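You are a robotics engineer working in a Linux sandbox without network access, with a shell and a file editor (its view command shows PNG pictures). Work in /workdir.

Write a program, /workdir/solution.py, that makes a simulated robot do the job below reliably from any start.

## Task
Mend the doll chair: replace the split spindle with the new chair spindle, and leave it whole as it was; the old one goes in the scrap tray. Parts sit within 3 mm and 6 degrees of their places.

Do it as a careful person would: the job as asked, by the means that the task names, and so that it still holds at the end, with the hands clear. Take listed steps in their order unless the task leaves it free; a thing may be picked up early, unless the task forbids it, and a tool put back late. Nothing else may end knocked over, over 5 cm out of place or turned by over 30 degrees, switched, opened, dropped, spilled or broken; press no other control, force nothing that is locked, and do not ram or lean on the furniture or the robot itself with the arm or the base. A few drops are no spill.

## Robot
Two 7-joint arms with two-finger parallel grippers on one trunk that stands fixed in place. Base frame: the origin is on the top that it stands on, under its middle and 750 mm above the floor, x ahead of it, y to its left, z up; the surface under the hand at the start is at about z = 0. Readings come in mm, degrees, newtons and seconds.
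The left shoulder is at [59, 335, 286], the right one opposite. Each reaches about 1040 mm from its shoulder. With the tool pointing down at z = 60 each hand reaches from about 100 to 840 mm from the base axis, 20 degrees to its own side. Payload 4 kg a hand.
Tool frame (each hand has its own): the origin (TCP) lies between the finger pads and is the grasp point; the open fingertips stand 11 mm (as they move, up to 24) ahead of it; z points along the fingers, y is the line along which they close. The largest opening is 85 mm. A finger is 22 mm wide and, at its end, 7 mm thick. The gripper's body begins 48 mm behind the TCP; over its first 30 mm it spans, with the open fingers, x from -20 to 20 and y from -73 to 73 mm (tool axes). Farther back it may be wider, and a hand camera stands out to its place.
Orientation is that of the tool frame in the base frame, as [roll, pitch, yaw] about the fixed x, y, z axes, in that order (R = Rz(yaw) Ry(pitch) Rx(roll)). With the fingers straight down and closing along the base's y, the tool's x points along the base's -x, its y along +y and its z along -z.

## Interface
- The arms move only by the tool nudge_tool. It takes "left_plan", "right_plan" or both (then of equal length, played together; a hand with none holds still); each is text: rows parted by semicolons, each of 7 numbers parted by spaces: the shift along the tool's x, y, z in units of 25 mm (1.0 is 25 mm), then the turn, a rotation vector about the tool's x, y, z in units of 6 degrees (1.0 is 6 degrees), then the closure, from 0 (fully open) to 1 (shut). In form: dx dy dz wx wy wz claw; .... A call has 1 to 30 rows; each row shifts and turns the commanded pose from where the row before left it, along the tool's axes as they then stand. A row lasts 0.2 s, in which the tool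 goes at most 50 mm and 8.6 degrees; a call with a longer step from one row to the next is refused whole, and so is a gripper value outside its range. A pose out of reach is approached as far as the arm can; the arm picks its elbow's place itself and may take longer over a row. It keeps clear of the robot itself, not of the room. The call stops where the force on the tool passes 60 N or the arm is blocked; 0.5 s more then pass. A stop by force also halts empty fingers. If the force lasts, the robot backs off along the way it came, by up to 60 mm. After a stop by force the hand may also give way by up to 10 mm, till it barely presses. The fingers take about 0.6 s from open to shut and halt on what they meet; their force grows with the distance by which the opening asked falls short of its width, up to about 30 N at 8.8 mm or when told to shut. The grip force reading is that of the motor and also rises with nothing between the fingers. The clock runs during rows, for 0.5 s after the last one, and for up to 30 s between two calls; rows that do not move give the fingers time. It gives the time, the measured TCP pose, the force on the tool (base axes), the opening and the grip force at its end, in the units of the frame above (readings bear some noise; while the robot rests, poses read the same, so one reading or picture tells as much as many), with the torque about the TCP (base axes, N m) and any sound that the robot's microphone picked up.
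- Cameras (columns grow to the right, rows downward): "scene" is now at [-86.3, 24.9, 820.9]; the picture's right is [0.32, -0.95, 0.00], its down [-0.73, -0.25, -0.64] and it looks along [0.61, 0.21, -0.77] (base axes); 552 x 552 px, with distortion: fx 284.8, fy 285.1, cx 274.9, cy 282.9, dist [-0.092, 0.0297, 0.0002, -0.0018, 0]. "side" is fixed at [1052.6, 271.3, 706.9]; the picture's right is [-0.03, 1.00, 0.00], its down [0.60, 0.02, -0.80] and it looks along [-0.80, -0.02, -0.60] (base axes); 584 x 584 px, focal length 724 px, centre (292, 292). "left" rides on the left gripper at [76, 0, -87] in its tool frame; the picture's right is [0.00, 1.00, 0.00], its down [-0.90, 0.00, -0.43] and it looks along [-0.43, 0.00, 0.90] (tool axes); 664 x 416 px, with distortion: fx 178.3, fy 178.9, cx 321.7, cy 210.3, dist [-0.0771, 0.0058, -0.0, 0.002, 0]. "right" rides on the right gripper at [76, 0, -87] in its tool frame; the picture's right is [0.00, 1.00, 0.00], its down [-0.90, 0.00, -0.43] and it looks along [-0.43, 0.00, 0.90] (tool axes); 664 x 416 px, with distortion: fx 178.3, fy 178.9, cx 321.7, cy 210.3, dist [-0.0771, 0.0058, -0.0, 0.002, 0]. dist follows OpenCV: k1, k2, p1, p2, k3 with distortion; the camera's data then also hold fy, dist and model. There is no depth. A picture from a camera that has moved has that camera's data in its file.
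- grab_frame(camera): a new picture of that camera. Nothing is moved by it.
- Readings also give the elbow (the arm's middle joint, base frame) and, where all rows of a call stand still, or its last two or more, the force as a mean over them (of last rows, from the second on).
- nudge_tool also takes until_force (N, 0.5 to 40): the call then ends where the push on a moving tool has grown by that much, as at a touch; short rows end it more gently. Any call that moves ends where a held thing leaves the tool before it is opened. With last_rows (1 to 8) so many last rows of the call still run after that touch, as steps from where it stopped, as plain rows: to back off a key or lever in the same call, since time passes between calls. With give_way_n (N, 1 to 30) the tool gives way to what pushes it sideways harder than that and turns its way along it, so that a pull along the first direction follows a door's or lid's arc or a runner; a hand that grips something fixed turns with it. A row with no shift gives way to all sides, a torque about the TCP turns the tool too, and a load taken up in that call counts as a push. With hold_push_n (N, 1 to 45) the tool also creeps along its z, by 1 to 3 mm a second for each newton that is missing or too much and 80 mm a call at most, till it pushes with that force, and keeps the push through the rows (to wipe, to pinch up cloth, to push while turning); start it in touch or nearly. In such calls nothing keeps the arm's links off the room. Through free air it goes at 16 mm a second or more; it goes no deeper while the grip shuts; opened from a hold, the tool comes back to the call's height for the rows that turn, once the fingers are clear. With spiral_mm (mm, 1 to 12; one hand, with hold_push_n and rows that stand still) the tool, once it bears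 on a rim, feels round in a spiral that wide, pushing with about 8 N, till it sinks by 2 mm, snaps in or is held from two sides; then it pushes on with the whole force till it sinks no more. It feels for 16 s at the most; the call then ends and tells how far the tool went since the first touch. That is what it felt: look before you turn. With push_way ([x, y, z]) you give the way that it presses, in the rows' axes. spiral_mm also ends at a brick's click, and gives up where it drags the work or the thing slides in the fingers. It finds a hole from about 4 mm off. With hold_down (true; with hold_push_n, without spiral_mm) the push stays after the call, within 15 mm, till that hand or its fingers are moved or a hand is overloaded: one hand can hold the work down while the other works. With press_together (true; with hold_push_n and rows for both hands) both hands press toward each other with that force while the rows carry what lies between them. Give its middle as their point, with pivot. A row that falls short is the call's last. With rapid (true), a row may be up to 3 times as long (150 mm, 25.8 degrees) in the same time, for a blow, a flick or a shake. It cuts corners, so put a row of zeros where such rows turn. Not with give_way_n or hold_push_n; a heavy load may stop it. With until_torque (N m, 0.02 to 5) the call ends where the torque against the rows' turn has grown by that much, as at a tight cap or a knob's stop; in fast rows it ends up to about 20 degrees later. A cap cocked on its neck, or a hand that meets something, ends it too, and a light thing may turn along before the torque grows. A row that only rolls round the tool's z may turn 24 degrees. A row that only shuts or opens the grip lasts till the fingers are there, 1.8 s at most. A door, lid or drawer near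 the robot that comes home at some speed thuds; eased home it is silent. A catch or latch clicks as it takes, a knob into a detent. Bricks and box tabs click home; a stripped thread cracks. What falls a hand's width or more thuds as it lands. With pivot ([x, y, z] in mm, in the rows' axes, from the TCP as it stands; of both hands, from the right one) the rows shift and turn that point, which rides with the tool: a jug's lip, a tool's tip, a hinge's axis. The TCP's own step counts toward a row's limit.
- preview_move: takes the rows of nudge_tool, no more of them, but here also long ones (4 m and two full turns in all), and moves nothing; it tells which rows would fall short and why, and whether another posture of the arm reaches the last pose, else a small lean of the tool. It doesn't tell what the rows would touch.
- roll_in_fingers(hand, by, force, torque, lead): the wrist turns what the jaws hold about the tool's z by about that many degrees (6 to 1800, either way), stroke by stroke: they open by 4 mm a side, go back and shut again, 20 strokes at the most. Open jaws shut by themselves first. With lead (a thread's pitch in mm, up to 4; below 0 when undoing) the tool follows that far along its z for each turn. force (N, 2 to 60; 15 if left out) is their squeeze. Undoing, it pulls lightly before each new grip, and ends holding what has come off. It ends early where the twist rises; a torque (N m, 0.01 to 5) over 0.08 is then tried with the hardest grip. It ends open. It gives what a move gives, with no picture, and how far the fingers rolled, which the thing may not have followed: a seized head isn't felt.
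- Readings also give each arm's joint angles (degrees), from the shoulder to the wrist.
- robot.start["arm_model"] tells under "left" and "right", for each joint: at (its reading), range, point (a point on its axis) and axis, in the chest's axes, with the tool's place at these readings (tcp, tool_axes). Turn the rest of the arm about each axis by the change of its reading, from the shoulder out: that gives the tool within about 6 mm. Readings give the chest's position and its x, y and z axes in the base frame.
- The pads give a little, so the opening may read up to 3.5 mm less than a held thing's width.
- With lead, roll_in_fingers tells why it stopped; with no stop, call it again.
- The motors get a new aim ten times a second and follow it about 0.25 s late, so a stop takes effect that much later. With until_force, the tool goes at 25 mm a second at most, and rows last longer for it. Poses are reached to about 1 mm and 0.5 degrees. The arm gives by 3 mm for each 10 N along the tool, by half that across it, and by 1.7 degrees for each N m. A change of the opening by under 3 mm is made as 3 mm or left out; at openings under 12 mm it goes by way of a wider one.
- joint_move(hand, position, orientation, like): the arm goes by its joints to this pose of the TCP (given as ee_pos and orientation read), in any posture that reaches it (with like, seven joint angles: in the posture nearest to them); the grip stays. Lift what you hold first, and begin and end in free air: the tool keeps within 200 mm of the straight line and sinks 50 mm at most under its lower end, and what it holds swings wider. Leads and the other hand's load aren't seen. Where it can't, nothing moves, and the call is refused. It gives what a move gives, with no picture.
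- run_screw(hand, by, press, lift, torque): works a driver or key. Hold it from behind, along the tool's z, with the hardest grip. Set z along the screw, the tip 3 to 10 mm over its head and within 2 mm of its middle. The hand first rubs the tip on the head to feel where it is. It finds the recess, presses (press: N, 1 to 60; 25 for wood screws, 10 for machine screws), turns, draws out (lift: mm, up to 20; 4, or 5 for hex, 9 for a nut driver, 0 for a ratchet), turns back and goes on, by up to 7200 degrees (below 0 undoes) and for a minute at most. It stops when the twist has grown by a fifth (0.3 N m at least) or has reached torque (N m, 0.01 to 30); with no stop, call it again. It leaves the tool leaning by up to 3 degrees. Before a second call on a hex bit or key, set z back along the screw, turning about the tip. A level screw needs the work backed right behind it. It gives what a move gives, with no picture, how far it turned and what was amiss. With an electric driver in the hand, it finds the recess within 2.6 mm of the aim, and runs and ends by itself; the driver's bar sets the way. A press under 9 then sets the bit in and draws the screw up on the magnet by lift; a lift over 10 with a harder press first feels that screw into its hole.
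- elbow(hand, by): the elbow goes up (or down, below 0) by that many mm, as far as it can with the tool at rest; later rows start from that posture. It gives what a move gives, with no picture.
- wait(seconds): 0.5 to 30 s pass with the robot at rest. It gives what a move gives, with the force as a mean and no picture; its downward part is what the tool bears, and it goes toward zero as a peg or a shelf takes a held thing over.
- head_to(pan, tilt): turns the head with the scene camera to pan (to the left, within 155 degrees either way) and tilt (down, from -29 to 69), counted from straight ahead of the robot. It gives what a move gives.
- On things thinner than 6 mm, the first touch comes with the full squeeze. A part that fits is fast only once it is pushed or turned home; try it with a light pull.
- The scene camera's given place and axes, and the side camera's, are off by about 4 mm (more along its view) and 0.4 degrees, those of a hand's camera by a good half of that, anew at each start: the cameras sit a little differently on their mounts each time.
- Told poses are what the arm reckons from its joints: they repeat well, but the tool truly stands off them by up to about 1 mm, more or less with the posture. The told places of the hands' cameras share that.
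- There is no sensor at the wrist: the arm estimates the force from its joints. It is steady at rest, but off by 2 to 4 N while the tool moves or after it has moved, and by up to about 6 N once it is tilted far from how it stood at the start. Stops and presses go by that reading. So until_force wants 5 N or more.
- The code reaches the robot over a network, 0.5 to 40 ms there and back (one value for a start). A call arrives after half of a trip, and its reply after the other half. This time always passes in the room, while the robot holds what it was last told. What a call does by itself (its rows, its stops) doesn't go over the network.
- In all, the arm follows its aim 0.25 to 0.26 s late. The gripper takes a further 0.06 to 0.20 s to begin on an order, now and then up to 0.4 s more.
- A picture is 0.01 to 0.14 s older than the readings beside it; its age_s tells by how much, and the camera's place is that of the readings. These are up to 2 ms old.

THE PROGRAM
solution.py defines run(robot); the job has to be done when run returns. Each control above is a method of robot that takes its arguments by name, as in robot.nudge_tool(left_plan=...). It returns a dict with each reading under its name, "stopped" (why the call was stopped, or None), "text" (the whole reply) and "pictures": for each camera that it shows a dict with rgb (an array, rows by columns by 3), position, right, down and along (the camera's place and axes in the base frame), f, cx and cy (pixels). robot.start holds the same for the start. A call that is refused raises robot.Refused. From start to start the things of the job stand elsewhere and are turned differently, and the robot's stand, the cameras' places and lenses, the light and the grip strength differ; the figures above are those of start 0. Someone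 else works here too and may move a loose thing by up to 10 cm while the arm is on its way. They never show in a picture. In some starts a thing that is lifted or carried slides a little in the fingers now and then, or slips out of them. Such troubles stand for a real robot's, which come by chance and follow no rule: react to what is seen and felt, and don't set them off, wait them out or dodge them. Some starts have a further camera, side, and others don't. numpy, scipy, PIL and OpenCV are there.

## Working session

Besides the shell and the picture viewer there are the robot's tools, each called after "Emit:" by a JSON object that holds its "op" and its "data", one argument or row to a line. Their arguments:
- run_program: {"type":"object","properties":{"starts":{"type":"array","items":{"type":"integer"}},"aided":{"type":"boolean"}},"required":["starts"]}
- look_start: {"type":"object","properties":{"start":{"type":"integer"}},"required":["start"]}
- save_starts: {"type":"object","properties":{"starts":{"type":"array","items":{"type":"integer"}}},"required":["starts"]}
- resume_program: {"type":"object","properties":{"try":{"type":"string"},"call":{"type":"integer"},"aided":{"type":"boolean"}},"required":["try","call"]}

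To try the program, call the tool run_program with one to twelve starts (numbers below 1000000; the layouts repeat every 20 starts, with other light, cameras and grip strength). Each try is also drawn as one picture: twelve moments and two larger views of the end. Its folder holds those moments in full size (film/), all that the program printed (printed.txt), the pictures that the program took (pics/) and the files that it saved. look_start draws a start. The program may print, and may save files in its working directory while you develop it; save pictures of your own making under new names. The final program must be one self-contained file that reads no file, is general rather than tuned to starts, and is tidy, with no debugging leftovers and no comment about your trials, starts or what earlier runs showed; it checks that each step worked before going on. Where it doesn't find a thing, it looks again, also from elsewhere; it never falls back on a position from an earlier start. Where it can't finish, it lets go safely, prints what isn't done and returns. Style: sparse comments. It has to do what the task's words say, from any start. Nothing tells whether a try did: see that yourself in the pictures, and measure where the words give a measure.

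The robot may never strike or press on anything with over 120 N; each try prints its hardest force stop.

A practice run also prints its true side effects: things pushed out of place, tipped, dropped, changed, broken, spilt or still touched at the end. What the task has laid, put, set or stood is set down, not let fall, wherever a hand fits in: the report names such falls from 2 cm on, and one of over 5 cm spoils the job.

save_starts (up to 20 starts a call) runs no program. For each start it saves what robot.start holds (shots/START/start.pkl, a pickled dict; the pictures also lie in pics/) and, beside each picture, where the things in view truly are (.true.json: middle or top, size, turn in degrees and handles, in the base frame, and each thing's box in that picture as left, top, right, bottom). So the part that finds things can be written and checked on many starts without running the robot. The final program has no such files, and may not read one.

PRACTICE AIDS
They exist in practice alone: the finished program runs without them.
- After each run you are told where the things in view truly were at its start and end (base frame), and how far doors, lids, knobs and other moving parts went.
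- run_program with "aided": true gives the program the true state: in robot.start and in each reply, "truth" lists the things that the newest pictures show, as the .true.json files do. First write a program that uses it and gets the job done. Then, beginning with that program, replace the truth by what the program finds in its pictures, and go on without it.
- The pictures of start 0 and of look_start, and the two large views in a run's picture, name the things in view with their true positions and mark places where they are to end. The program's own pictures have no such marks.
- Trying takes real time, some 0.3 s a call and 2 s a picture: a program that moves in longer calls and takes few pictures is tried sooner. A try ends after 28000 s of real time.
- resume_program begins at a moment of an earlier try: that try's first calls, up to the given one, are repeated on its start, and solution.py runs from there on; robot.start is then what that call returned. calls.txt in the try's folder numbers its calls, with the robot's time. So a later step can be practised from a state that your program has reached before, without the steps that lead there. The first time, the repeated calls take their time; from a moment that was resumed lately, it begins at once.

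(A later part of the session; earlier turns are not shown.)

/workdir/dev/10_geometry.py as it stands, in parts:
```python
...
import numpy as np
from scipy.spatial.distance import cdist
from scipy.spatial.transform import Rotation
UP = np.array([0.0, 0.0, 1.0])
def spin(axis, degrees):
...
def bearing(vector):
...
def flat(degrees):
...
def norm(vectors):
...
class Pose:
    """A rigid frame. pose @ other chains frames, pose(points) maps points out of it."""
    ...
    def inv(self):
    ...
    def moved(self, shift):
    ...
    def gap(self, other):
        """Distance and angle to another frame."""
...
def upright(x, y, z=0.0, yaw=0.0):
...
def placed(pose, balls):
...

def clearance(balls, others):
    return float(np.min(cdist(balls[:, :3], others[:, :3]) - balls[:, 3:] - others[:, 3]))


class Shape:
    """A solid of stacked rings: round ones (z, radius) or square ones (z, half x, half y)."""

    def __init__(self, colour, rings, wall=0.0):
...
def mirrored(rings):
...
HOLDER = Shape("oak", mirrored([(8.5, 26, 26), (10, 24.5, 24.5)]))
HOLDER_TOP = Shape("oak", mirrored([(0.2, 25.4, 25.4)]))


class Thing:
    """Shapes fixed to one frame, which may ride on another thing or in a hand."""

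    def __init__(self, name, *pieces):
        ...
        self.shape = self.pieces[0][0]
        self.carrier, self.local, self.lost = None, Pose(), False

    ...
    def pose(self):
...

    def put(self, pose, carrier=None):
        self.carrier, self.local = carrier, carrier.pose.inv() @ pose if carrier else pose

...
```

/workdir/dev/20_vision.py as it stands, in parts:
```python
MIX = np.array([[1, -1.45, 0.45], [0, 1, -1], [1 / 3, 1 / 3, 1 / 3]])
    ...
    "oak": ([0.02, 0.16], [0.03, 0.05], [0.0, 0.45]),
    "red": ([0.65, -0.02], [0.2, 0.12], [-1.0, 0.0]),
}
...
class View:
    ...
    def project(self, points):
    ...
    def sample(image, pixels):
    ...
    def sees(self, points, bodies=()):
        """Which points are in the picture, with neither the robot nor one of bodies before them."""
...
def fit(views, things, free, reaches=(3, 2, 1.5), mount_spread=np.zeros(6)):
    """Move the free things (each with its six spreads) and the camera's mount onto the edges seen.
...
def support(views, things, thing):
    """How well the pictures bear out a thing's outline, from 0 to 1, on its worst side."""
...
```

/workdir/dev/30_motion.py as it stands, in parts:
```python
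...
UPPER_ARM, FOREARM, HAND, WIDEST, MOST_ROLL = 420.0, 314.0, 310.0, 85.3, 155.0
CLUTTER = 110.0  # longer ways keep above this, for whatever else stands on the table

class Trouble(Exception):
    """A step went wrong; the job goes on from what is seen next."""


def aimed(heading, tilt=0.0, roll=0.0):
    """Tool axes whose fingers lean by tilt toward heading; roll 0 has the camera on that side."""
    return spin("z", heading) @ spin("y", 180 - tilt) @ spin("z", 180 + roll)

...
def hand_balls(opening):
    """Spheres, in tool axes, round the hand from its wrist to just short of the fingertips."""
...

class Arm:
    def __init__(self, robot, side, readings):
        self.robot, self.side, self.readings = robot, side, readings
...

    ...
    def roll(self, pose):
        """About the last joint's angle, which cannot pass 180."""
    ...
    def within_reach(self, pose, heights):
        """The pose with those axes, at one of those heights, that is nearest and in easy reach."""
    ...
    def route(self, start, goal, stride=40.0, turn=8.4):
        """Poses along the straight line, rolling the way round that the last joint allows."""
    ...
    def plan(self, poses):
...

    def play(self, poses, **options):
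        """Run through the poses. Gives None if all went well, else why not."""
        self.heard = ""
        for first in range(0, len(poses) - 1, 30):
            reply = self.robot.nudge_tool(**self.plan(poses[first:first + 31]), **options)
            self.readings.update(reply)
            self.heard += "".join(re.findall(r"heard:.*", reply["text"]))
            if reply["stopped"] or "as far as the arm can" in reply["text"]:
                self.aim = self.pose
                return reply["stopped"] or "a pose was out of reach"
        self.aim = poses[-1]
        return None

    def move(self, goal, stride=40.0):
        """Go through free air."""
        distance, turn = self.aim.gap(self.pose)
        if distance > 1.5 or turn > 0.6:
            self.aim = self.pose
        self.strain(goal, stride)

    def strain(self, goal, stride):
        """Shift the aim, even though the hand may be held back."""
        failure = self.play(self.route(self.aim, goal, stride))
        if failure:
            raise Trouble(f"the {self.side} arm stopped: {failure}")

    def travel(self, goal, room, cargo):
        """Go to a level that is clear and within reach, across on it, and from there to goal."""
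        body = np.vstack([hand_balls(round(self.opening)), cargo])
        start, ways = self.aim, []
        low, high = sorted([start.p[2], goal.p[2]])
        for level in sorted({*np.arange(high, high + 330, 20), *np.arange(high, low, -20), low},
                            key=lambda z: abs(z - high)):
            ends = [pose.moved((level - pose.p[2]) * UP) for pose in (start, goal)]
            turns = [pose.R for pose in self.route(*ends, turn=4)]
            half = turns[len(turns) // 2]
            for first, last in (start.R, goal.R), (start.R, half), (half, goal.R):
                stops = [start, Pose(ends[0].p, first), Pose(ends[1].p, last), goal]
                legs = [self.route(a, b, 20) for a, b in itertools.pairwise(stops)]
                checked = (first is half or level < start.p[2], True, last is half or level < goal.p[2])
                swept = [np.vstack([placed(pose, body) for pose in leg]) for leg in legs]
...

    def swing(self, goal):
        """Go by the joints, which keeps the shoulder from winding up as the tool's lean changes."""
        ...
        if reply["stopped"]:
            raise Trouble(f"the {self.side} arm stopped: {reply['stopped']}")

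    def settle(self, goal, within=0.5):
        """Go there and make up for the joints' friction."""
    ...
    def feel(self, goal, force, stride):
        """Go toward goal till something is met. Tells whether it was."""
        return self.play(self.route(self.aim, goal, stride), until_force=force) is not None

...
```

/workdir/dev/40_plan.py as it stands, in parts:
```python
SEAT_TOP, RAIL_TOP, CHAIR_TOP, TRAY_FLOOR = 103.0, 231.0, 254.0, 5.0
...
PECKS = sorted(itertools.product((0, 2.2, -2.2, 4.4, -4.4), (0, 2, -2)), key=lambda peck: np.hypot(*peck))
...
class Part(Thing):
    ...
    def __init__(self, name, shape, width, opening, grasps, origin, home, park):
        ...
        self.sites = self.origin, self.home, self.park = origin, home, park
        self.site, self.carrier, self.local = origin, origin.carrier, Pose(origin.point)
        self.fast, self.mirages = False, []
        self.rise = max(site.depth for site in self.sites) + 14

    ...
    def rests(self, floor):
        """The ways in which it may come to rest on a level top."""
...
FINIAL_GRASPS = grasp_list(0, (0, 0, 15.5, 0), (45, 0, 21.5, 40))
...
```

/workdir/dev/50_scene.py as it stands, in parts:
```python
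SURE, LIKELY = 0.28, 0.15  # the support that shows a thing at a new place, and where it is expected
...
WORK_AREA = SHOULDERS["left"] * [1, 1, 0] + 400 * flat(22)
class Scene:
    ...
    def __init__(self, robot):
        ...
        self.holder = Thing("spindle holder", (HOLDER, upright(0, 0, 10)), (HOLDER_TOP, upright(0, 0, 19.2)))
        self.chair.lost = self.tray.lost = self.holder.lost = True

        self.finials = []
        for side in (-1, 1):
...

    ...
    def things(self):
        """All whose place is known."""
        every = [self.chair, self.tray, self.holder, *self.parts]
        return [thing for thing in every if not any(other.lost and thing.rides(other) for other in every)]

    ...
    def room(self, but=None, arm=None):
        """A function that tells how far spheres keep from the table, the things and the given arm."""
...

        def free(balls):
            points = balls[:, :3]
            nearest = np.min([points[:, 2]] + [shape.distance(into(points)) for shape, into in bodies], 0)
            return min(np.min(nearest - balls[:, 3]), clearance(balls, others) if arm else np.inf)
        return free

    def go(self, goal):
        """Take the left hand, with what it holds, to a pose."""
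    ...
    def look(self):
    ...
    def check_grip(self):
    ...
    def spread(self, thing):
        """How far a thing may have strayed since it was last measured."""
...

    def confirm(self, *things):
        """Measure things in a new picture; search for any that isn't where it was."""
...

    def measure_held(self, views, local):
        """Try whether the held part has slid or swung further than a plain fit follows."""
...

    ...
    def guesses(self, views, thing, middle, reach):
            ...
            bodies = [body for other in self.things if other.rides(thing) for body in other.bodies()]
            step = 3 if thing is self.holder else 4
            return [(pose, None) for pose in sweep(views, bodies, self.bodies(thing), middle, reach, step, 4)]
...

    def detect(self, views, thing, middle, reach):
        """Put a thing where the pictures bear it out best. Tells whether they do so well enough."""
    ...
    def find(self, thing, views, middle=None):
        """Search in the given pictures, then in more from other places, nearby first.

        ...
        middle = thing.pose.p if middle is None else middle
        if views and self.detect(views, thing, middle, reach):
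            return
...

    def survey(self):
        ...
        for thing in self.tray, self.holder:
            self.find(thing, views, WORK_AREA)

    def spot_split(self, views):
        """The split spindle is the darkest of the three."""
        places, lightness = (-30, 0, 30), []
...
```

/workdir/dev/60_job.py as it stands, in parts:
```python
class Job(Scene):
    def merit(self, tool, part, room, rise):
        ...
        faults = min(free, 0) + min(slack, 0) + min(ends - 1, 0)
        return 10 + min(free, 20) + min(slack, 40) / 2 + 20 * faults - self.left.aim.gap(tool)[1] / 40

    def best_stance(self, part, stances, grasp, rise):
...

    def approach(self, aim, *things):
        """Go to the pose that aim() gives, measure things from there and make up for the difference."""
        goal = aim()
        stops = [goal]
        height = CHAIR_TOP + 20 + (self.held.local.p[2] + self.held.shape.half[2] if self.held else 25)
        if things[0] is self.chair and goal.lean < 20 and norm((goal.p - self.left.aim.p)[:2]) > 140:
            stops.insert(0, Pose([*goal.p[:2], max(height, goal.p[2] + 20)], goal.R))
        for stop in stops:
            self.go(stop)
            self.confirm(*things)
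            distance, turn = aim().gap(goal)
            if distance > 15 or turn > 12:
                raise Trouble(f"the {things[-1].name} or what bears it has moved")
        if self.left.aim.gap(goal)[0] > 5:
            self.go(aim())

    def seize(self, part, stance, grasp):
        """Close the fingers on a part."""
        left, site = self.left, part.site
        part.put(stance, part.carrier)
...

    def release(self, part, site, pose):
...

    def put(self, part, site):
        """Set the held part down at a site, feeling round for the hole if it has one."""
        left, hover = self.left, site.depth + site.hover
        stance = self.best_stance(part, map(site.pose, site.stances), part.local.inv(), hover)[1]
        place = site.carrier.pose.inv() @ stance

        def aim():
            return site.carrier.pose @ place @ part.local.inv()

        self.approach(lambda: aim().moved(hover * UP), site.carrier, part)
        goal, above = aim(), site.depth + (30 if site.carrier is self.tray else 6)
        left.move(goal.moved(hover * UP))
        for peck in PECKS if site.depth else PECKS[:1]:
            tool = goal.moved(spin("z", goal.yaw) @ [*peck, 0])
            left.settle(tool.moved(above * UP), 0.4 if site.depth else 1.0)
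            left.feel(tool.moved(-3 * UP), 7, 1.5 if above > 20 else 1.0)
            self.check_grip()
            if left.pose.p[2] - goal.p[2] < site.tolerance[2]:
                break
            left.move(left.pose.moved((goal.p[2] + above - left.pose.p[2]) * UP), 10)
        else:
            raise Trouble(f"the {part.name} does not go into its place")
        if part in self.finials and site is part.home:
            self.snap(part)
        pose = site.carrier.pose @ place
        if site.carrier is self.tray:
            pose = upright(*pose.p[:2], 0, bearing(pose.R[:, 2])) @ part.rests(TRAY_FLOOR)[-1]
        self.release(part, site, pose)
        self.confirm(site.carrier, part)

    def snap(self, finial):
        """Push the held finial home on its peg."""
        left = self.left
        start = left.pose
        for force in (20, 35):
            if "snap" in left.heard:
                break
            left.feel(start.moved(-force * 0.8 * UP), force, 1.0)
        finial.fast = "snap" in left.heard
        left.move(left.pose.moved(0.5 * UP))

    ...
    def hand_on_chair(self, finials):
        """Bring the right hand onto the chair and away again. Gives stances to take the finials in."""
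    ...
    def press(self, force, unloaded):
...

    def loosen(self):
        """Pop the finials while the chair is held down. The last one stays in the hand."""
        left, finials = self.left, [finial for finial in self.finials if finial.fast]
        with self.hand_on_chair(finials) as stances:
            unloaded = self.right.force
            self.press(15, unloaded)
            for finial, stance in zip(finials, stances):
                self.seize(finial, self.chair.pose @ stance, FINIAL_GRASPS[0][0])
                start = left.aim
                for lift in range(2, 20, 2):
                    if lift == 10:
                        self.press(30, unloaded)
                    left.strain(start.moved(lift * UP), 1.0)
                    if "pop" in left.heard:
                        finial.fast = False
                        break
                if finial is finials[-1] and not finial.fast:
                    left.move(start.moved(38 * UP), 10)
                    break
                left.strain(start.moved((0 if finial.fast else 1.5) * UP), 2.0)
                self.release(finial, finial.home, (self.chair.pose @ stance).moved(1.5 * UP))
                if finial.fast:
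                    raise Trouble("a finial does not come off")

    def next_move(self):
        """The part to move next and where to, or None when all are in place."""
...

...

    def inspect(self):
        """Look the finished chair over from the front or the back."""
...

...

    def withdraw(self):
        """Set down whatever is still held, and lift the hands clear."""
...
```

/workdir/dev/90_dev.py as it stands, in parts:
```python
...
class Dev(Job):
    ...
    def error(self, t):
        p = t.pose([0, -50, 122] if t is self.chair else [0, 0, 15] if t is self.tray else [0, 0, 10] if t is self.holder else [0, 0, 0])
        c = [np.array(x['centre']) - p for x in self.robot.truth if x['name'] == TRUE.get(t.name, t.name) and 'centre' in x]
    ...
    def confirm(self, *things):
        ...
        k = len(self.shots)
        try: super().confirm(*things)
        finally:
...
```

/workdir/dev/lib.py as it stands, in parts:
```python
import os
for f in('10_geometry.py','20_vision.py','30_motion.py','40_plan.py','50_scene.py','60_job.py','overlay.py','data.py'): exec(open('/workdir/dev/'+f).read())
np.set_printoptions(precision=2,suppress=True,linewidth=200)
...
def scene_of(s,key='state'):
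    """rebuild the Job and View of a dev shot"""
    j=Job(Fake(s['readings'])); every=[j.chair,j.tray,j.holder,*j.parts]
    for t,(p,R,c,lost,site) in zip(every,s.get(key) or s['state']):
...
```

View /workdir/runs/022_start38/film.png

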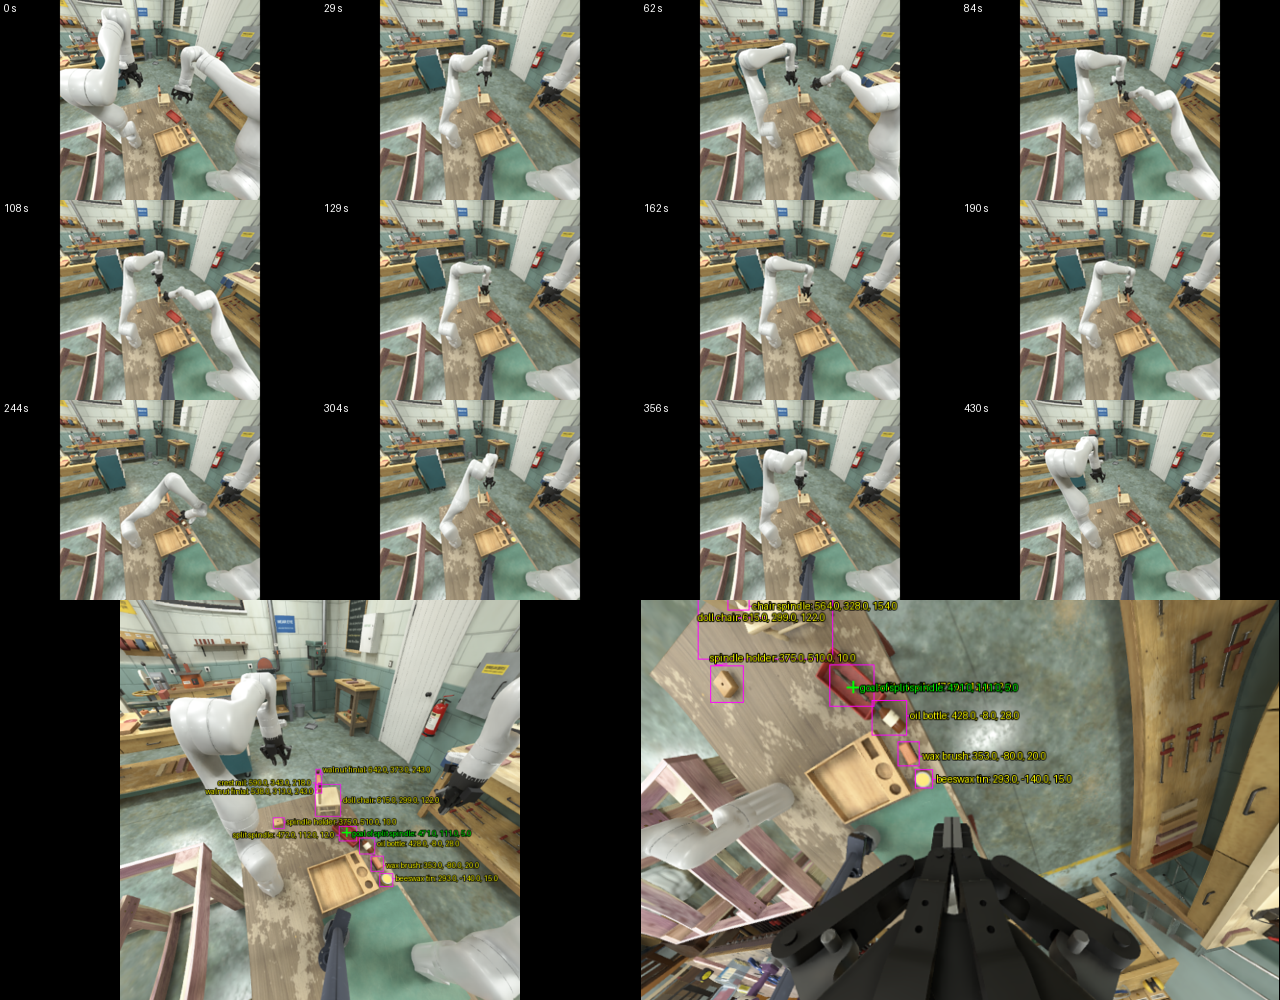

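```bash
cd /workdir/dev; cat > a8.py <<'EOF'
exec(open('lib.py').read())
S=shots('/workdir/runs/022_start38')
for k,s in enumerate(S):
    b=[t for t in s['truth'] if t['name']=='oil bottle']
    if b and (k<3 or 17<k<26): print(k,b[0]['centre'],b[0].get('size'),s['readings']['left_ee_pos'],s['readings']['left_orientation'])
j,v,E=scene_of(S[20]); print(j.left.pose.R[:,2], j.tray.pose.p,j.tray.pose.yaw)
ims=[lab(S[k]['pic']['rgb'].copy(),str(k)) for k in (20,21)]
S=shots('/workdir/runs/022_start28')
for k in (23,25,26,27):
    j,v,E=scene_of(S[k],'after'); ims.append(lab(show(v,j.things,[j.new],size=416,pad=25),str(k)))
    t=min([t for t in S[k]['truth'] if t['name']=='chair spindle'],key=lambda t:norm(t['centre']-j.new.pose.p)); print(k,t['centre'],t.get('tilt'),j.new.local.p,j.new.local.lean,j.left.pose.lean,j.new.pose([0,0,-63]),j.socket.pose().p)
sheet(ims,'a1.png',3)
EOF
export OMP_NUM_THREADS=1; python3 a8.py; sed -n '/^    25 chair/,$p' ../runs/022_start28/log.txt | grep -v touch | head -12| cut -c1-150; grep -h -o '"name": "[a-z ]*"' /workdir/shots/*/pics/*.true.json | sort | uniq -c
```

```text
0 [407.0, -25.0, 45.0] [35.0, 35.0, 89.0] [389.2, 335.7, 470.1] [179.9, -9.9, -0.1]
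1 [407.0, -25.0, 45.0] [35.0, 35.0, 89.0] [297.4, 563.9, 469.9] [-179.8, -10.0, 43.7]
2 [407.0, -25.0, 45.0] [35.0, 35.0, 89.0] [616.1, 282.2, 319.3] [-180.0, 0.0, 111.0]
18 [407.0, -25.0, 45.0] [35.0, 35.0, 89.0] [563.6, 385.1, 236.2] [179.7, -55.0, -59.7]
19 [407.0, -25.0, 45.0] [35.0, 35.0, 89.0] [582.9, 352.1, 235.6] [-179.8, -55.4, -59.9]
20 [407.0, -25.0, 45.0] [35.0, 35.0, 89.0] [446.8, 60.4, 137.1] [-180.0, 28.7, -113.7]
21 [428.0, -8.0, 28.0] [35.0, 35.0, 89.0] [439.6, 43.8, 72.5] [-179.6, 28.5, -113.5]
22 [428.0, -8.0, 28.0] [35.0, 35.0, 89.0] [363.0, 79.8, 469.6] [-179.9, -9.9, -40.2]
23 [428.0, -8.0, 28.0] [35.0, 35.0, 89.0] [453.2, 290.7, 470.2] [179.9, -10.0, -6.5]
24 [428.0, -8.0, 28.0] [35.0, 35.0, 89.0] [372.9, 509.2, 172.8] [-180.0, -0.1, -12.2]
25 [428.0, -8.0, 28.0] [35.0, 35.0, 89.0] [373.0, 509.6, 152.9] [-180.0, -0.1, -12.2]
[ 0.19  0.44 -0.88] [468.92 111.28   0.  ] 156.26956080454033
23 [623.0, 483.0, 96.0] 0 [ 0.11 -0.03 56.  ] 0.1501028157149899 0.14142132033778373 [623.98 481.62  33.2 ] [458.26 406.07 154.  ]
25 [457.0, 406.0, 179.0] 0 [ 1.28 -0.03 56.36] 1.394463187158753 0.10000000000000078 [459.63 406.69 115.76] [458.85 406.63 154.  ]
26 [454.0, 406.0, 181.0] 5 [ 2.05  0.36 56.44] 1.969519949314151 1.2165501022028422 [460.5  406.74 117.34] [458.88 406.24 154.  ]
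27 [450.0, 404.0, 182.0] 11 [ 2.99  0.55 56.55] 2.691432681238975 2.209067753617823 [460.04 407.36 117.28] [458.76 406.11 154.  ]
    25 chair s0.42 d0.1/0.1 e[-0.3  1.8  0. ] new s* s0.12 d1.5/1.8 e[-1.4  0.1  0.3]
!! Trouble: the new spindle does not go into its place
step 272 363.6 new spindle held -> (0, 0, 154) w 12.0 [ -7  18   5 100  -2  63 -15]
    26 chair s0.42 d0.4/0.0 e[-0.3  2.2  0. ] new s* s0.12 d0.9/0.6 e[-5.7 -0.4  0.7]
!! Trouble: the new spindle does not go into its place
step 368 473.2 new spindle held -> (0, 0, 154) w 12.0 [ -7  19   5  99  -2  64 -15]
    27 chair s0.40 d0.2/0.0 e[-0.2  2.3  0. ] new s* s0.13 d1.0/0.7 e[-9.7 -2.9  1.7]
  ? detect new spindle 1 True 0.46 [393.6 427.5   7. ] 90 e [4.4 5.5 0. ] 1s
    28 chair s0.44 d0.6/0.0 e[-0.3  1.7  0. ] new s s0.46 d162.2/160.5 e[4.4 5.5 0. ]
step 461 589.1 new spindle  -> (0, 0, 154) w 21.6 [ -7  18   6  96  -3  70 -14]
!! Trouble: the new spindle lies where it can't be taken
step 461 589.1 new spindle  -> (0, 0, 154) w 21.6 [ -7  18   6  96  -3  70 -14]
     52 "name": "beeswax tin"
     80 "name": "chair scrap"
    240 "name": "chair spindle"
     80 "name": "crest rail"
     80 "name": "doll chair"
     60 "name": "oak gift tray"
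     76 "name": "oil bottle"
     36 "name": "scrap tray"
     20 "name": "spindle holder"
     80 "name": "split spindle"
    160 "name": "walnut finial"
     68 "name": "wax brush"
```

View /workdir/pics/a1.png

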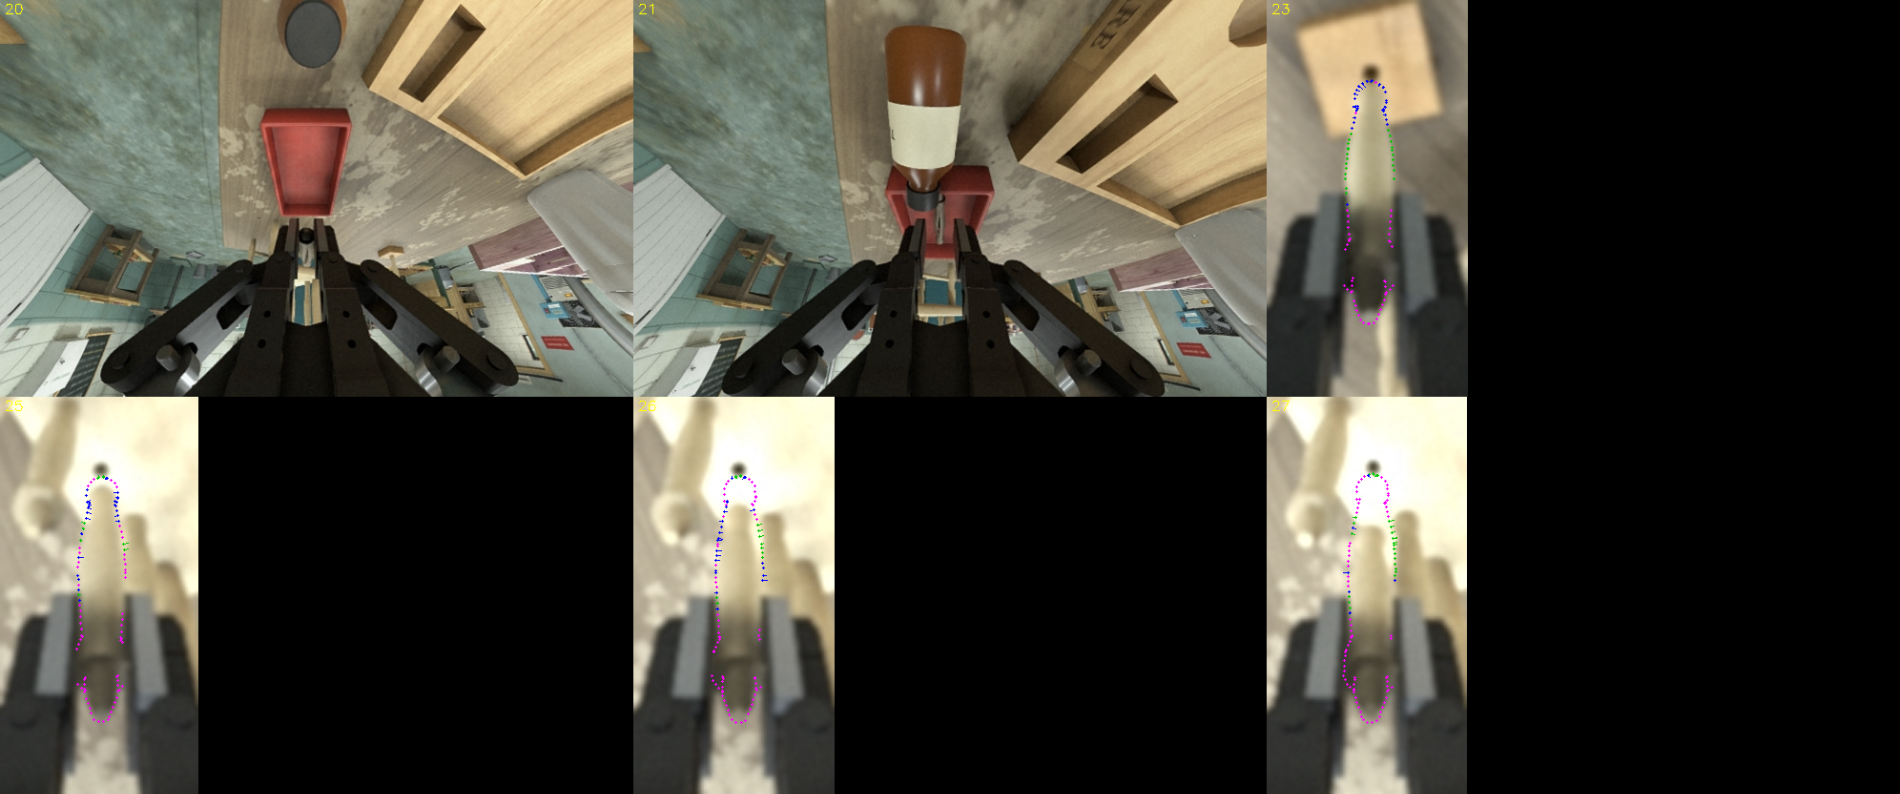

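```bash
cd /workdir/dev
cat > a9.py <<'EOF'
exec(open('lib.py').read())
B=[(Shape('red',[(-9,17.5),(9,17.5)]),9),(Shape('red',[(-15,17.5),(15,17.5)]),33),(Shape('red',[(-12,17.5),(0,17.5),(12,8)]),60),(Shape('red',[(-7,9),(7,9)]),82)]
ims=[]
for run in sorted(glob.glob('/workdir/runs/022_*')):
    S=shots(run); n=0
    for s in S[:22]:
        b=[t for t in s['truth'] if t['name']=='oil bottle']
        if not b or (n>=2 and s is not S[20]): continue
        j,v,E=scene_of(s); p=np.r_[b[0]['centre'][:2],0]
        if not v.sees(p[None]+[0,0,45]).all(): continue
        n+=1
        im=draw(v,[(sh,Pose(p+z*UP)) for sh,z in B],k=6); ims.append(cv2.resize(im,None,fx=300/max(im.shape),fy=300/max(im.shape)))
        d=v.camera.p-p; d=flat(bearing(d))
        print(run[-2:],*[(v.sample(v.tone,v.project(np.array([p+d*r+z*UP])))[0]-v.table)@MIX.T for r,z in((17,9),(17,33),(16,62),(0,89))])
sheet(ims,'a1.png',6)
EOF
export OMP_NUM_THREADS=1; python3 a9.py
```

```text
24 [ 0.14  0.27 -1.05] [-0.04 -0.    0.2 ] [ 0.2   0.32 -0.77] [-0.01 -0.14 -0.38]
24 [ 0.12  0.19 -0.95] [-0.03 -0.02  0.27] [ 0.19  0.35 -0.72] [-0.02 -0.14 -0.27]
28 [ 0.04  0.05 -0.48] [-0.01 -0.01  0.14] [ 0.11  0.15 -0.46] [-0.03 -0.13 -0.1 ]
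28 [ 0.05  0.07 -0.64] [0.   0.01 0.04] [ 0.15  0.21 -0.71] [-0.04 -0.12 -0.38]
35 [ 0.05  0.05 -0.35] [-0.    0.01  0.08] [ 0.07  0.24 -0.43] [-0.03 -0.14 -0.09]
35 [ 0.07  0.09 -0.61] [-0.03 -0.01  0.22] [ 0.15  0.29 -0.68] [-0.02 -0.14 -0.28]
36 [ 0.07  0.12 -0.67] [-0.02 -0.04  0.31] [ 0.19  0.27 -0.64] [-0.02 -0.11 -0.19]
36 [ 0.16  0.27 -1.1 ] [-0.02 -0.02  0.25] [ 0.23  0.22 -0.69] [-0.01 -0.04 -0.39]
37 [ 0.08  0.07 -0.56] [-0.03 -0.03  0.29] [ 0.11  0.29 -0.55] [-0.03 -0.15 -0.18]
37 [ 0.14  0.19 -1.01] [-0.03 -0.02  0.31] [ 0.23  0.34 -0.71] [-0.01 -0.13 -0.45]
38 [ 0.09  0.08 -0.57] [-0.01 -0.03  0.24] [ 0.18  0.28 -0.63] [-0.03 -0.15 -0.28]
38 [ 0.14  0.22 -1.01] [-0.01 -0.03  0.26] [ 0.22  0.29 -0.73] [-0.02 -0.12 -0.49]
38 [-0.06 -0.01 -0.84] [-0.06 -0.01 -0.84] [-0.06 -0.01 -0.84] [-0.01 -0.1  -0.52]
```

View /workdir/pics/a1.png

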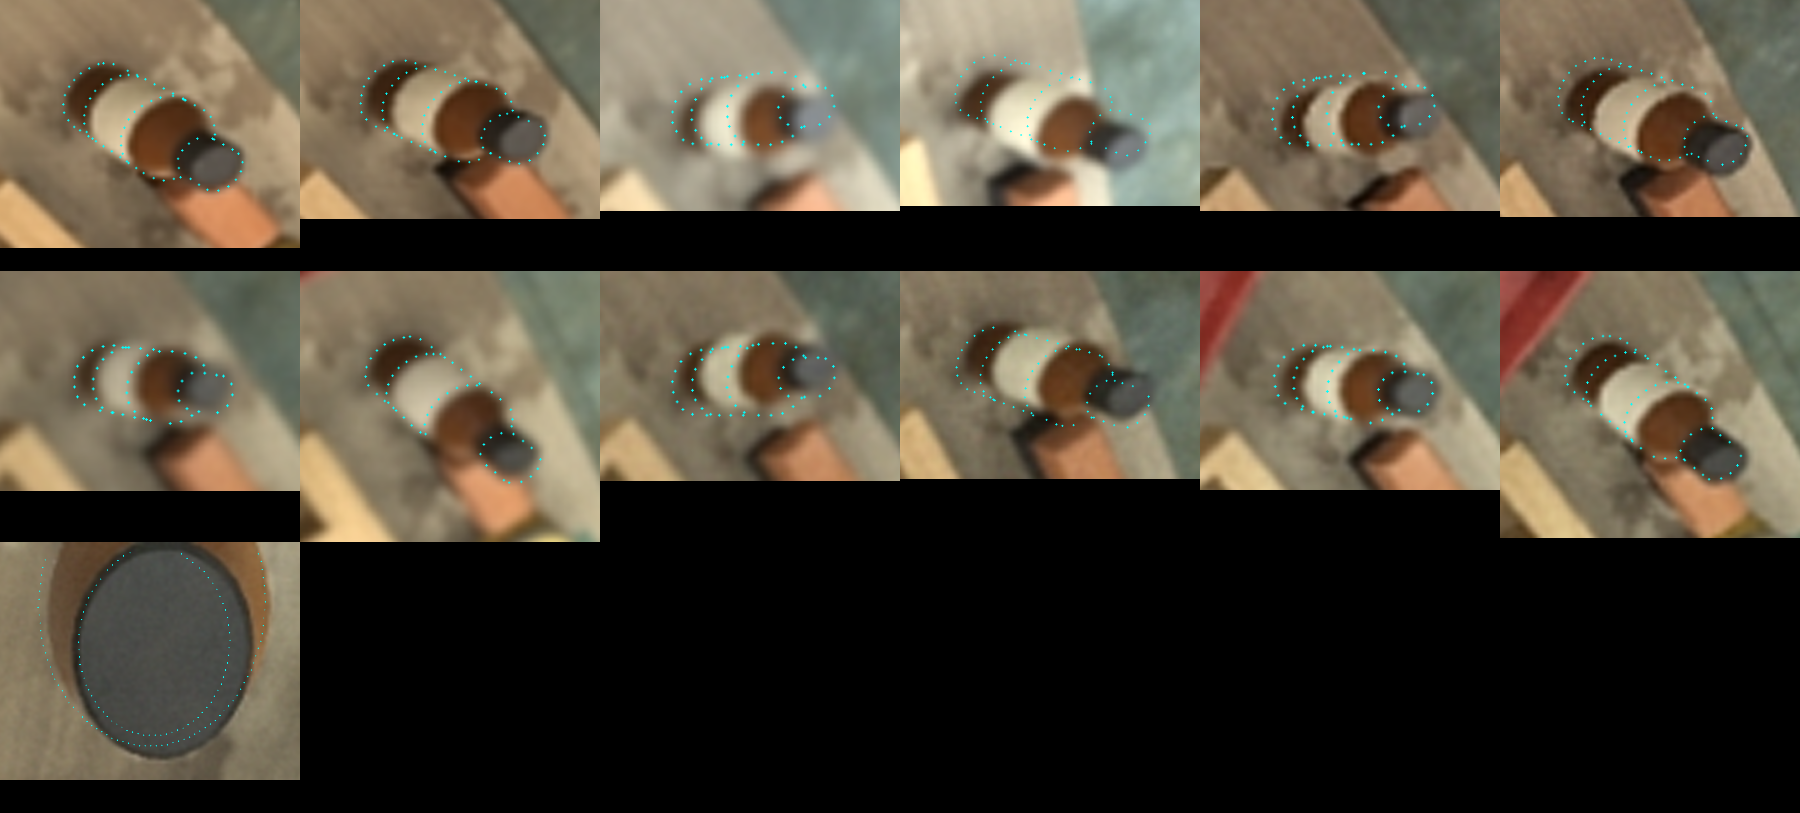

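```bash
cd /workdir/dev; python3 - <<'EOF'
def sub(f,a,b):
    s=open(f).read(); assert s.count(a)==1,(f,a,s.count(a)); open(f,'w').write(s.replace(a,b))
def span(f,a,b,new):
    s=open(f).read(); i=s.index(a); k=s.index(b,i) if b else len(s); open(f,'w').write(s[:i]+new+s[k:])
f='10_geometry.py'
sub(f,'from scipy.spatial.distance','from scipy.ndimage import minimum_filter\nfrom scipy.spatial.distance')
span(f,'def clearance(','class Shape','''def clearance(balls, others):
    """How far a set of spheres, or each of a stack of sets, keeps from others."""
    gaps = (cdist(balls[..., :3].reshape(-1, 3), others[:, :3]) - others[:, 3]).min(1)
    return np.min(gaps.reshape(balls.shape[:-1]) - balls[..., 3], -1)


''')
sub(f,'''HOLDER_TOP = Shape("oak", mirrored([(0.2, 25.4, 25.4)]))
''','''HOLDER_TOP = Shape("oak", mirrored([(0.2, 25.4, 25.4)]))
BOTTLE = [(Shape("amber", mirrored([(8, 17)])), upright(0, 0, 8)),
          (Shape("maple", mirrored([(14, 17.5)])), upright(0, 0, 30)),
          (Shape("amber", [(-14, 17), (0, 17), (14, 8)]), upright(0, 0, 58)),
          (Shape("black", mirrored([(8, 10.5)])), upright(0, 0, 81))]
''')
sub('20_vision.py','''    "red": (''','''    "amber": ([0.16, 0.24], [0.06, 0.1], [-1.1, -0.45]),
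    "black": ([-0.02, -0.13], [0.03, 0.06], [-0.9, -0.2]),
    "red": (''')
f='30_motion.py'
sub(f,'''    """A step went wrong; the job goes on from what is seen next."""
''','''    """A step went wrong; the job goes on from what is seen next."""


class Bump(Trouble):
    """An arm ran into something."""
''')
sub(f,'''class Arm:
''','''def cheapest_way(tolls, first, last):
    """The cells of a grid from first to last that cost least, or None."""
    steps = {step: np.hypot(*step) for step in itertools.product((-1, 0, 1), repeat=2) if any(step)}
    tolls = np.pad(tolls, 1, constant_values=np.inf)
    costs, way = np.full(tolls.shape, np.inf), [np.add(first, 1)]
    costs[tuple(np.add(last, 1))] = 0
    for _ in range(2 * sum(tolls.shape)):
        costs = np.min([costs] + [np.roll(costs, step, (0, 1)) + tolls * far for step, far in steps.items()], 0)
    if np.isinf(costs[tuple(way[0])]):
        return None
    while costs[here := tuple(way[-1])]:
        way.append(way[-1] + min(steps, key=lambda step: costs[tuple(way[-1] + step)] + tolls[here] * steps[step]))
    return [tuple(cell - 1) for cell in way]


class Arm:
''')
sub('10_geometry.py','from scipy.ndimage import minimum_filter\n','')
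span(f,'    def play(','    def swing(','''    def play(self, poses, **options):
        """Run through the poses. Tells whether the arm was stopped on the way."""
        self.heard = ""
        for first in range(0, len(poses) - 1, 30):
            reply = self.robot.nudge_tool(**self.plan(poses[first:first + 31]), **options)
            self.readings.update(reply)
            self.heard += "".join(re.findall(r"heard:.*", reply["text"]))
            if reply["stopped"] or "as far as the arm can" in reply["text"]:
                self.aim = self.pose
                if not reply["stopped"]:
                    raise Trouble(f"the {self.side} arm does not reach that far")
                if not options:
                    raise Bump(f"the {self.side} arm was stopped")
                return True
        self.aim = poses[-1]
        return False

    def relax(self):
        """Count the next rows from where the hand is, if that is not where it was told to be."""
        distance, turn = self.aim.gap(self.pose)
        if distance > 1.5 or turn > 0.6:
            self.aim = self.pose

    def move(self, goal, stride=40.0):
        """Go through free air."""
        self.relax()
        self.strain(goal, stride)

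    def strain(self, goal, stride):
        """Shift the aim, even though the hand may be held back."""
        self.play(self.route(self.aim, goal, stride))

    def travel(self, goal, room, cargo):
        """Go to goal along the straight line, at heights that are clear and within reach."""
        self.relax()
        start, body = self.aim, np.vstack([hand_balls(round(self.opening)), cargo])
        if max(start.gap(goal)) < 8:
            return self.move(goal, 20.0)
        low, high = sorted([start.p[2], goal.p[2]])
        levels = np.r_[np.linspace(low, high, int((high - low) / 15) + 2), np.arange(high + 15, 500, 15)]
        line = self.route(start.moved(-start.p[2] * UP), goal.moved(-goal.p[2] * UP), 15)
        poses = [[pose.moved(level * UP) for level in levels] for pose in line]
        balls = np.array([[placed(pose, body) for pose in column] for column in poses])
        free = np.array([room(column) for column in balls])
        slack = np.array([[self.slack(pose) for pose in column] for column in poses])
        ends = [(column, np.argmin(np.abs(levels - pose.p[2]))) for column, pose in ((0, start), (len(line) - 1, goal))]
        tolls = 1 + np.maximum(5 - free / 5, 0) ** 2 + np.maximum(2 - slack / 5, 0) ** 2
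        tolls += 10 * (np.min(balls[..., 2] - balls[..., 3], -1) < CLUTTER)
        for margin in free - 2, slack:
            tolls[margin < min(0, *(margin[end] - 1 for end in ends))] = np.inf
        way = cheapest_way(tolls, *ends)
        if way is None:
            raise Trouble(f"the {self.side} hand has no free way")
        rows = [start]
        for count, cell in enumerate(way[1:], 1):
            if count % 2 == 0 or free[cell] < 30 or cell == way[-1]:
                rows += self.route(rows[-1], poses[cell[0]][cell[1]], np.clip(free[cell], 8, 45))[1:]
        self.play(rows)

''')
sub(f,'''            raise Trouble(f"the {self.side} arm stopped: {reply['stopped']}")''','''            raise Bump(f"the {self.side} arm was stopped")''')
sub(f,'''        return self.play(self.route(self.aim, goal, stride), until_force=force) is not None''','''        return self.play(self.route(self.aim, goal, stride), until_force=force)''')
sub(f,"# longer ways keep above this, for whatever else stands on the table","# ways keep above this where they can, for whatever else stands on the table")

f='40_plan.py'
sub(f,'self.fast, self.mirages = False, []','self.fast, self.misses, self.mirages = False, 0, []')

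f='50_scene.py'
sub(f,'''        self.chair.lost = self.tray.lost = self.holder.lost = True

''','''        self.bottle = Thing("oil bottle", *BOTTLE)
        self.fixtures = [self.chair, self.tray, self.holder, self.bottle]

''')
sub(f,'every = [self.chair, self.tray, self.holder, *self.parts]','every = self.fixtures + self.parts')
span(f,'        def free(balls):','        return free','''        def free(balls):
            points = balls[..., :3]
            nearest = np.min([points[..., 2]] + [shape.distance(into(points)) for shape, into in bodies], 0)
            return np.minimum(np.min(nearest - balls[..., 3], -1), clearance(balls, others) if arm else np.inf)
''')
span(f,'    def confirm(','    def measure_held','''    def confirm(self, *things, needed=None):
        """Measure things in a new picture; search for any of the needed that isn't where it was."""
        views = [self.look()]
        before = [thing.local for thing in things]
        fit(views, self.things, {thing: self.spread(thing) for thing in things}, (4, 2.5, 1.5))
        for thing, local in zip(things, before):
            if thing is self.held:
                self.measure_held(views, local)
            elif support(views, self.things, thing) < (LIKELY if thing in self.parts else SURE):
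                thing.local = local
                if thing in (needed or things):
                    return self.find(thing, views)

''')
sub(f,'if views and self.detect(views, thing, middle, reach):','if len(views) > 1 and self.detect(views, thing, middle, reach):')
sub(f,'''        self.chair.lost = self.tray.lost = self.holder.lost = True
        views = []''','''        for thing in self.fixtures:
            thing.lost = True
        views = []''')
sub(f,'''            self.find(thing, views, WORK_AREA)

''','''            self.find(thing, views, WORK_AREA)
        self.detect(views, self.bottle, self.tray.pose.p, 350)

''')
sub(f,'step = 3 if thing is self.holder else 4','step = 4 if thing in (self.chair, self.tray) else 3')
sub('10_geometry.py','self.carrier, self.local, self.lost = None, Pose(), False','self.carrier, self.local, self.lost = None, Pose(), True')
sub('40_plan.py','self.site, self.carrier, self.local = origin, origin.carrier, Pose(origin.point)','self.site, self.carrier, self.local, self.lost = origin, origin.carrier, Pose(origin.point), False')

f='60_job.py'
sub(f,'''        return 10 + min(free, 20) + min(slack, 40) / 2 + 20 * faults - self.left.aim.gap(tool)[1] / 40
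''','''        merit = 10 + min(free, 20) + min(slack, 40) / 2 + 20 * faults - self.left.aim.gap(tool)[1] / 40
        # From the chair's front the pale spindle shows against the table, not against the pale seat.
        return merit - 12 * (part is self.new) * tool.R[:, 0] @ self.chair.pose.R[:, 1]
''')
span(f,'    def approach(','    def seize(','''    def approach(self, aim, *things):
        """Go to the pose that aim() gives, measure things from there and make up for the difference."""
        goal, part = aim(), self.held
        stops = [(goal, things)]
        far = norm((goal.p - self.left.aim.p)[:2]) > 140 and goal.lean < 20
        if things[0] is self.chair and (far or part is self.new):
            height = CHAIR_TOP + 20 + (part.local.p[2] + part.shape.half[2] if part else 25)
            above = self.left.within_reach(goal, [max(height, goal.p[2] + 20)])
            stops = [(above, things), (goal, things[:1] if part is self.new else things)]
        for stop, measured in stops:
            self.go(stop)
            self.confirm(*measured)
            distance, turn = aim().gap(goal)
            if distance > 15 or turn > 12:
                raise Trouble(f"the {things[-1].name} or what bears it has moved")
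        if self.left.aim.gap(goal)[0] > 5:
            self.go(aim())

''')
span(f,'    def put(','    def snap(','''    def put(self, part, site):
        """Set the held part down at a site and let go."""
        left, hover = self.left, site.depth + site.hover
        stance = self.best_stance(part, map(site.pose, site.stances), part.local.inv(), hover)[1]
        place = site.carrier.pose.inv() @ stance

        def aim():
            return site.carrier.pose @ place @ part.local.inv()

        self.approach(lambda: aim().moved(hover * UP), site.carrier, part)
        goal, pose = aim(), site.carrier.pose @ place
        left.move(goal.moved(hover * UP))
        if site.depth:
            self.thread(part, goal, site.depth)
        else:
            left.settle(goal.moved(min(hover, 30) * UP), 1.0)
            left.feel(goal.moved(-5 * UP), 7, 1.5)
            self.check_grip()
            if left.pose.p[2] - goal.p[2] > 13:
                left.move(goal.moved(hover * UP), 10)
                raise Trouble(f"something is in the way of the {part.name}")
        if part in self.finials and site is part.home:
            self.snap(part)
        if site.carrier is self.tray:
            pose = upright(*pose.p[:2], 0, bearing(pose.R[:, 2])) @ part.rests(TRAY_FLOOR)[-1]
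        self.release(part, site, pose)
        self.confirm(site.carrier, part, needed=[part])

    def thread(self, part, goal, depth):
        """Lower the held part into its hole or onto its pegs, trying a few places round the aim."""
        left, heights = self.left, []
        for peck in PECKS[:1] + PECKS[1 + part.misses % 3 * 4:][:4]:
            tool = goal.moved(spin("z", goal.yaw) @ [*peck, 0])
            left.settle(tool.moved((depth + 6) * UP), 0.4)
            left.feel(tool.moved(-5 * UP), 7, 1.5 if depth > 20 else 1.0)
            self.check_grip()
            heights.append(left.pose.p[2] - goal.p[2])
            if heights[-1] < 6:
                part.misses = 0
                return
            left.move(left.pose.moved(max(depth + 6 - heights[-1], 5) * UP), 10)
        part.misses += 1
        # A rim met early tells that the part stands further out of the fingers than was seen.
        part.put(part.pose.moved(-np.clip(max(heights) - depth, 0, 10) * UP), left)
        raise Trouble(f"the {part.name} does not go into its place")

''')
span(f,'    def loosen(','    def next_move(','''    def loosen(self):
        """Pop the finials while the chair is held down, and leave them loose on their pegs."""
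        left, finials = self.left, [finial for finial in self.finials if finial.fast]
        with self.hand_on_chair(finials) as stances:
            unloaded = self.right.force
            self.press(15, unloaded)
            for finial, stance in zip(finials, stances):
                self.seize(finial, self.chair.pose @ stance, FINIAL_GRASPS[0][0])
                start = left.aim
                for lift in range(2, 20, 2):
                    if lift == 10:
                        self.press(30, unloaded)
                    left.strain(start.moved(lift * UP), 1.0)
                    if "pop" in left.heard:
                        break
                popped = "pop" in left.heard
                left.feel(start.moved(2 * UP), 7, 1.0)
                finial.fast = not popped or "snap" in left.heard
                self.release(finial, finial.home, (self.chair.pose @ stance).moved(1.5 * UP))
                if finial.fast:
                    raise Trouble("a finial does not come off")

''')
span(f,'    def inspect(','    def withdraw(','''    def recover(self):
        """Lift the hand away from what it ran into, and see where the chair stands now."""
        self.left.feel(self.left.aim.moved(40 * UP), 12, 4)
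        self.find(self.chair, [])

    def mend(self):
        """Work till all is in place or too much has gone wrong."""
        chores, troubles = [self.survey], 0
        for _ in range(80):
            try:
                if chores:
                    chores[0]()
                    chores.pop(0)
                elif move := self.next_move():
                    self.step(*move)
                else:
                    return
            except (Trouble, self.robot.Refused) as trouble:
                print("Trouble:", trouble)
                troubles += 5 if isinstance(trouble, Bump) else 1
                if troubles > 14:
                    return
                if isinstance(trouble, Bump) and not chores:
                    chores.append(self.recover)
                with contextlib.suppress(Trouble):
                    self.check_grip()

''')
f='90_dev.py'
s=open(f).read()
s=s.replace('[self.chair, self.tray, self.holder, *self.parts]','[self.chair, self.tray, self.holder, *self.parts, self.bottle]')
s=s.replace('def confirm(self, *things):','def confirm(self, *things, **kw):').replace('try: super().confirm(*things)','try: super().confirm(*things, **kw)')
s=s.replace("[0, 0, 10] if t is self.holder else","[0, 0, 10] if t is self.holder else [0, 0, 45] if t is self.bottle else")
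open(f,'w').write(s)
sub('lib.py','every=[j.chair,j.tray,j.holder,*j.parts]','every=[j.chair,j.tray,j.holder,*j.parts,j.bottle]')
EOF
cat f1.py; grep -n "joint angles\|elbow" 30_motion.py | head
```

```text
# kinematic dry run of the planner on the 20 layouts (no vision)
exec(open('lib.py').read())
import sys,time
class Fake:
    class Refused(Exception): pass
    def __init__(s,i): s.start=start(i)
for i in range(int(sys.argv[1]),20,2):
    t0=time.time(); T=truth_of(i); C,t,h=layout(T); J=Job(Fake(i)); L=J.left
    J.chair.put(C); J.tray.put(upright(*t.p[:2],0,t.yaw)); J.holder.put(upright(*h.p[:2],0,h.yaw)); J.chair.lost=J.tray.lost=J.holder.lost=False
    R=J.readings; R['right_ee_pos']=RIGHT_REST.p; R['right_orientation']=Rotation.from_matrix(RIGHT_REST.R).as_euler('xyz',degrees=True); R['right_elbow']=J.right.joints(RIGHT_REST)[0]
    H=plan_hold(L,J.right,C,J.room(),J.finials); out=f"{i} holds {len(H)} z{H[0][0].p[2]:.0f} " if H else f'{i} NO HOLD'
    bottle=[x for x in T if x['name']=='oil bottle']
    for f in J.finials: f.fast=False
    while m:=J.next_move():
        part,site=m; options=[]
        for grasp,flaw in part.grasps:
            here,st=J.best_stance(part,part.stances(),grasp,part.rise); there,st2=J.best_stance(part,map(site.pose,site.stances),grasp,site.depth+site.hover)
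            options.append((here+there+3*min(here,there,0)-flaw,here,there,st,st2,grasp))
        _,here,there,st,st2,g=max(options,key=lambda e:e[0])
        out+=f"| {part.name[0]} {here:.0f},{there:.0f}"
        if part is J.split:
            out+=f" a{g.lean:.0f}"
            if bottle: out+=f" b{clearance(placed(st2@g,hand_balls(20)),chain(np.array(bottle[0]['centre'])-25*UP,np.array(bottle[0]['centre'])+30*UP,20)):.0f}"
        part.put(st2,site.carrier); part.site=site; part.fast=part in J.finials and site is part.home; L.aim=st2@g
    print(out,f"{time.time()-t0:.0f}s")
82:        """Elbow and wrist for a tool pose, taking the elbow at its highest."""
91:        """The seven joint angles that go with joints()."""
92:        elbow, wrist = self.joints(pose)
94:        upper, fore = (bearing([link[2], link @ flat(heading)]) for link in (elbow - self.shoulder, wrist - elbow))
109:        elbow, wrist = self.joints(pose)
111:        bend = np.degrees(np.arccos(np.clip(pose.R[:, 2] @ (wrist - elbow) / FOREARM, -1, 1)))
124:        elbow, wrist = self.joints(pose or self.pose)
126:            pose, opening, elbow = self.pose, self.opening, self.readings[self.side + "_elbow"]
127:        return np.vstack([placed(pose, hand_balls(round(opening))), chain(wrist, elbow, 52),
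128:                          chain(elbow, self.shoulder, 58),
```

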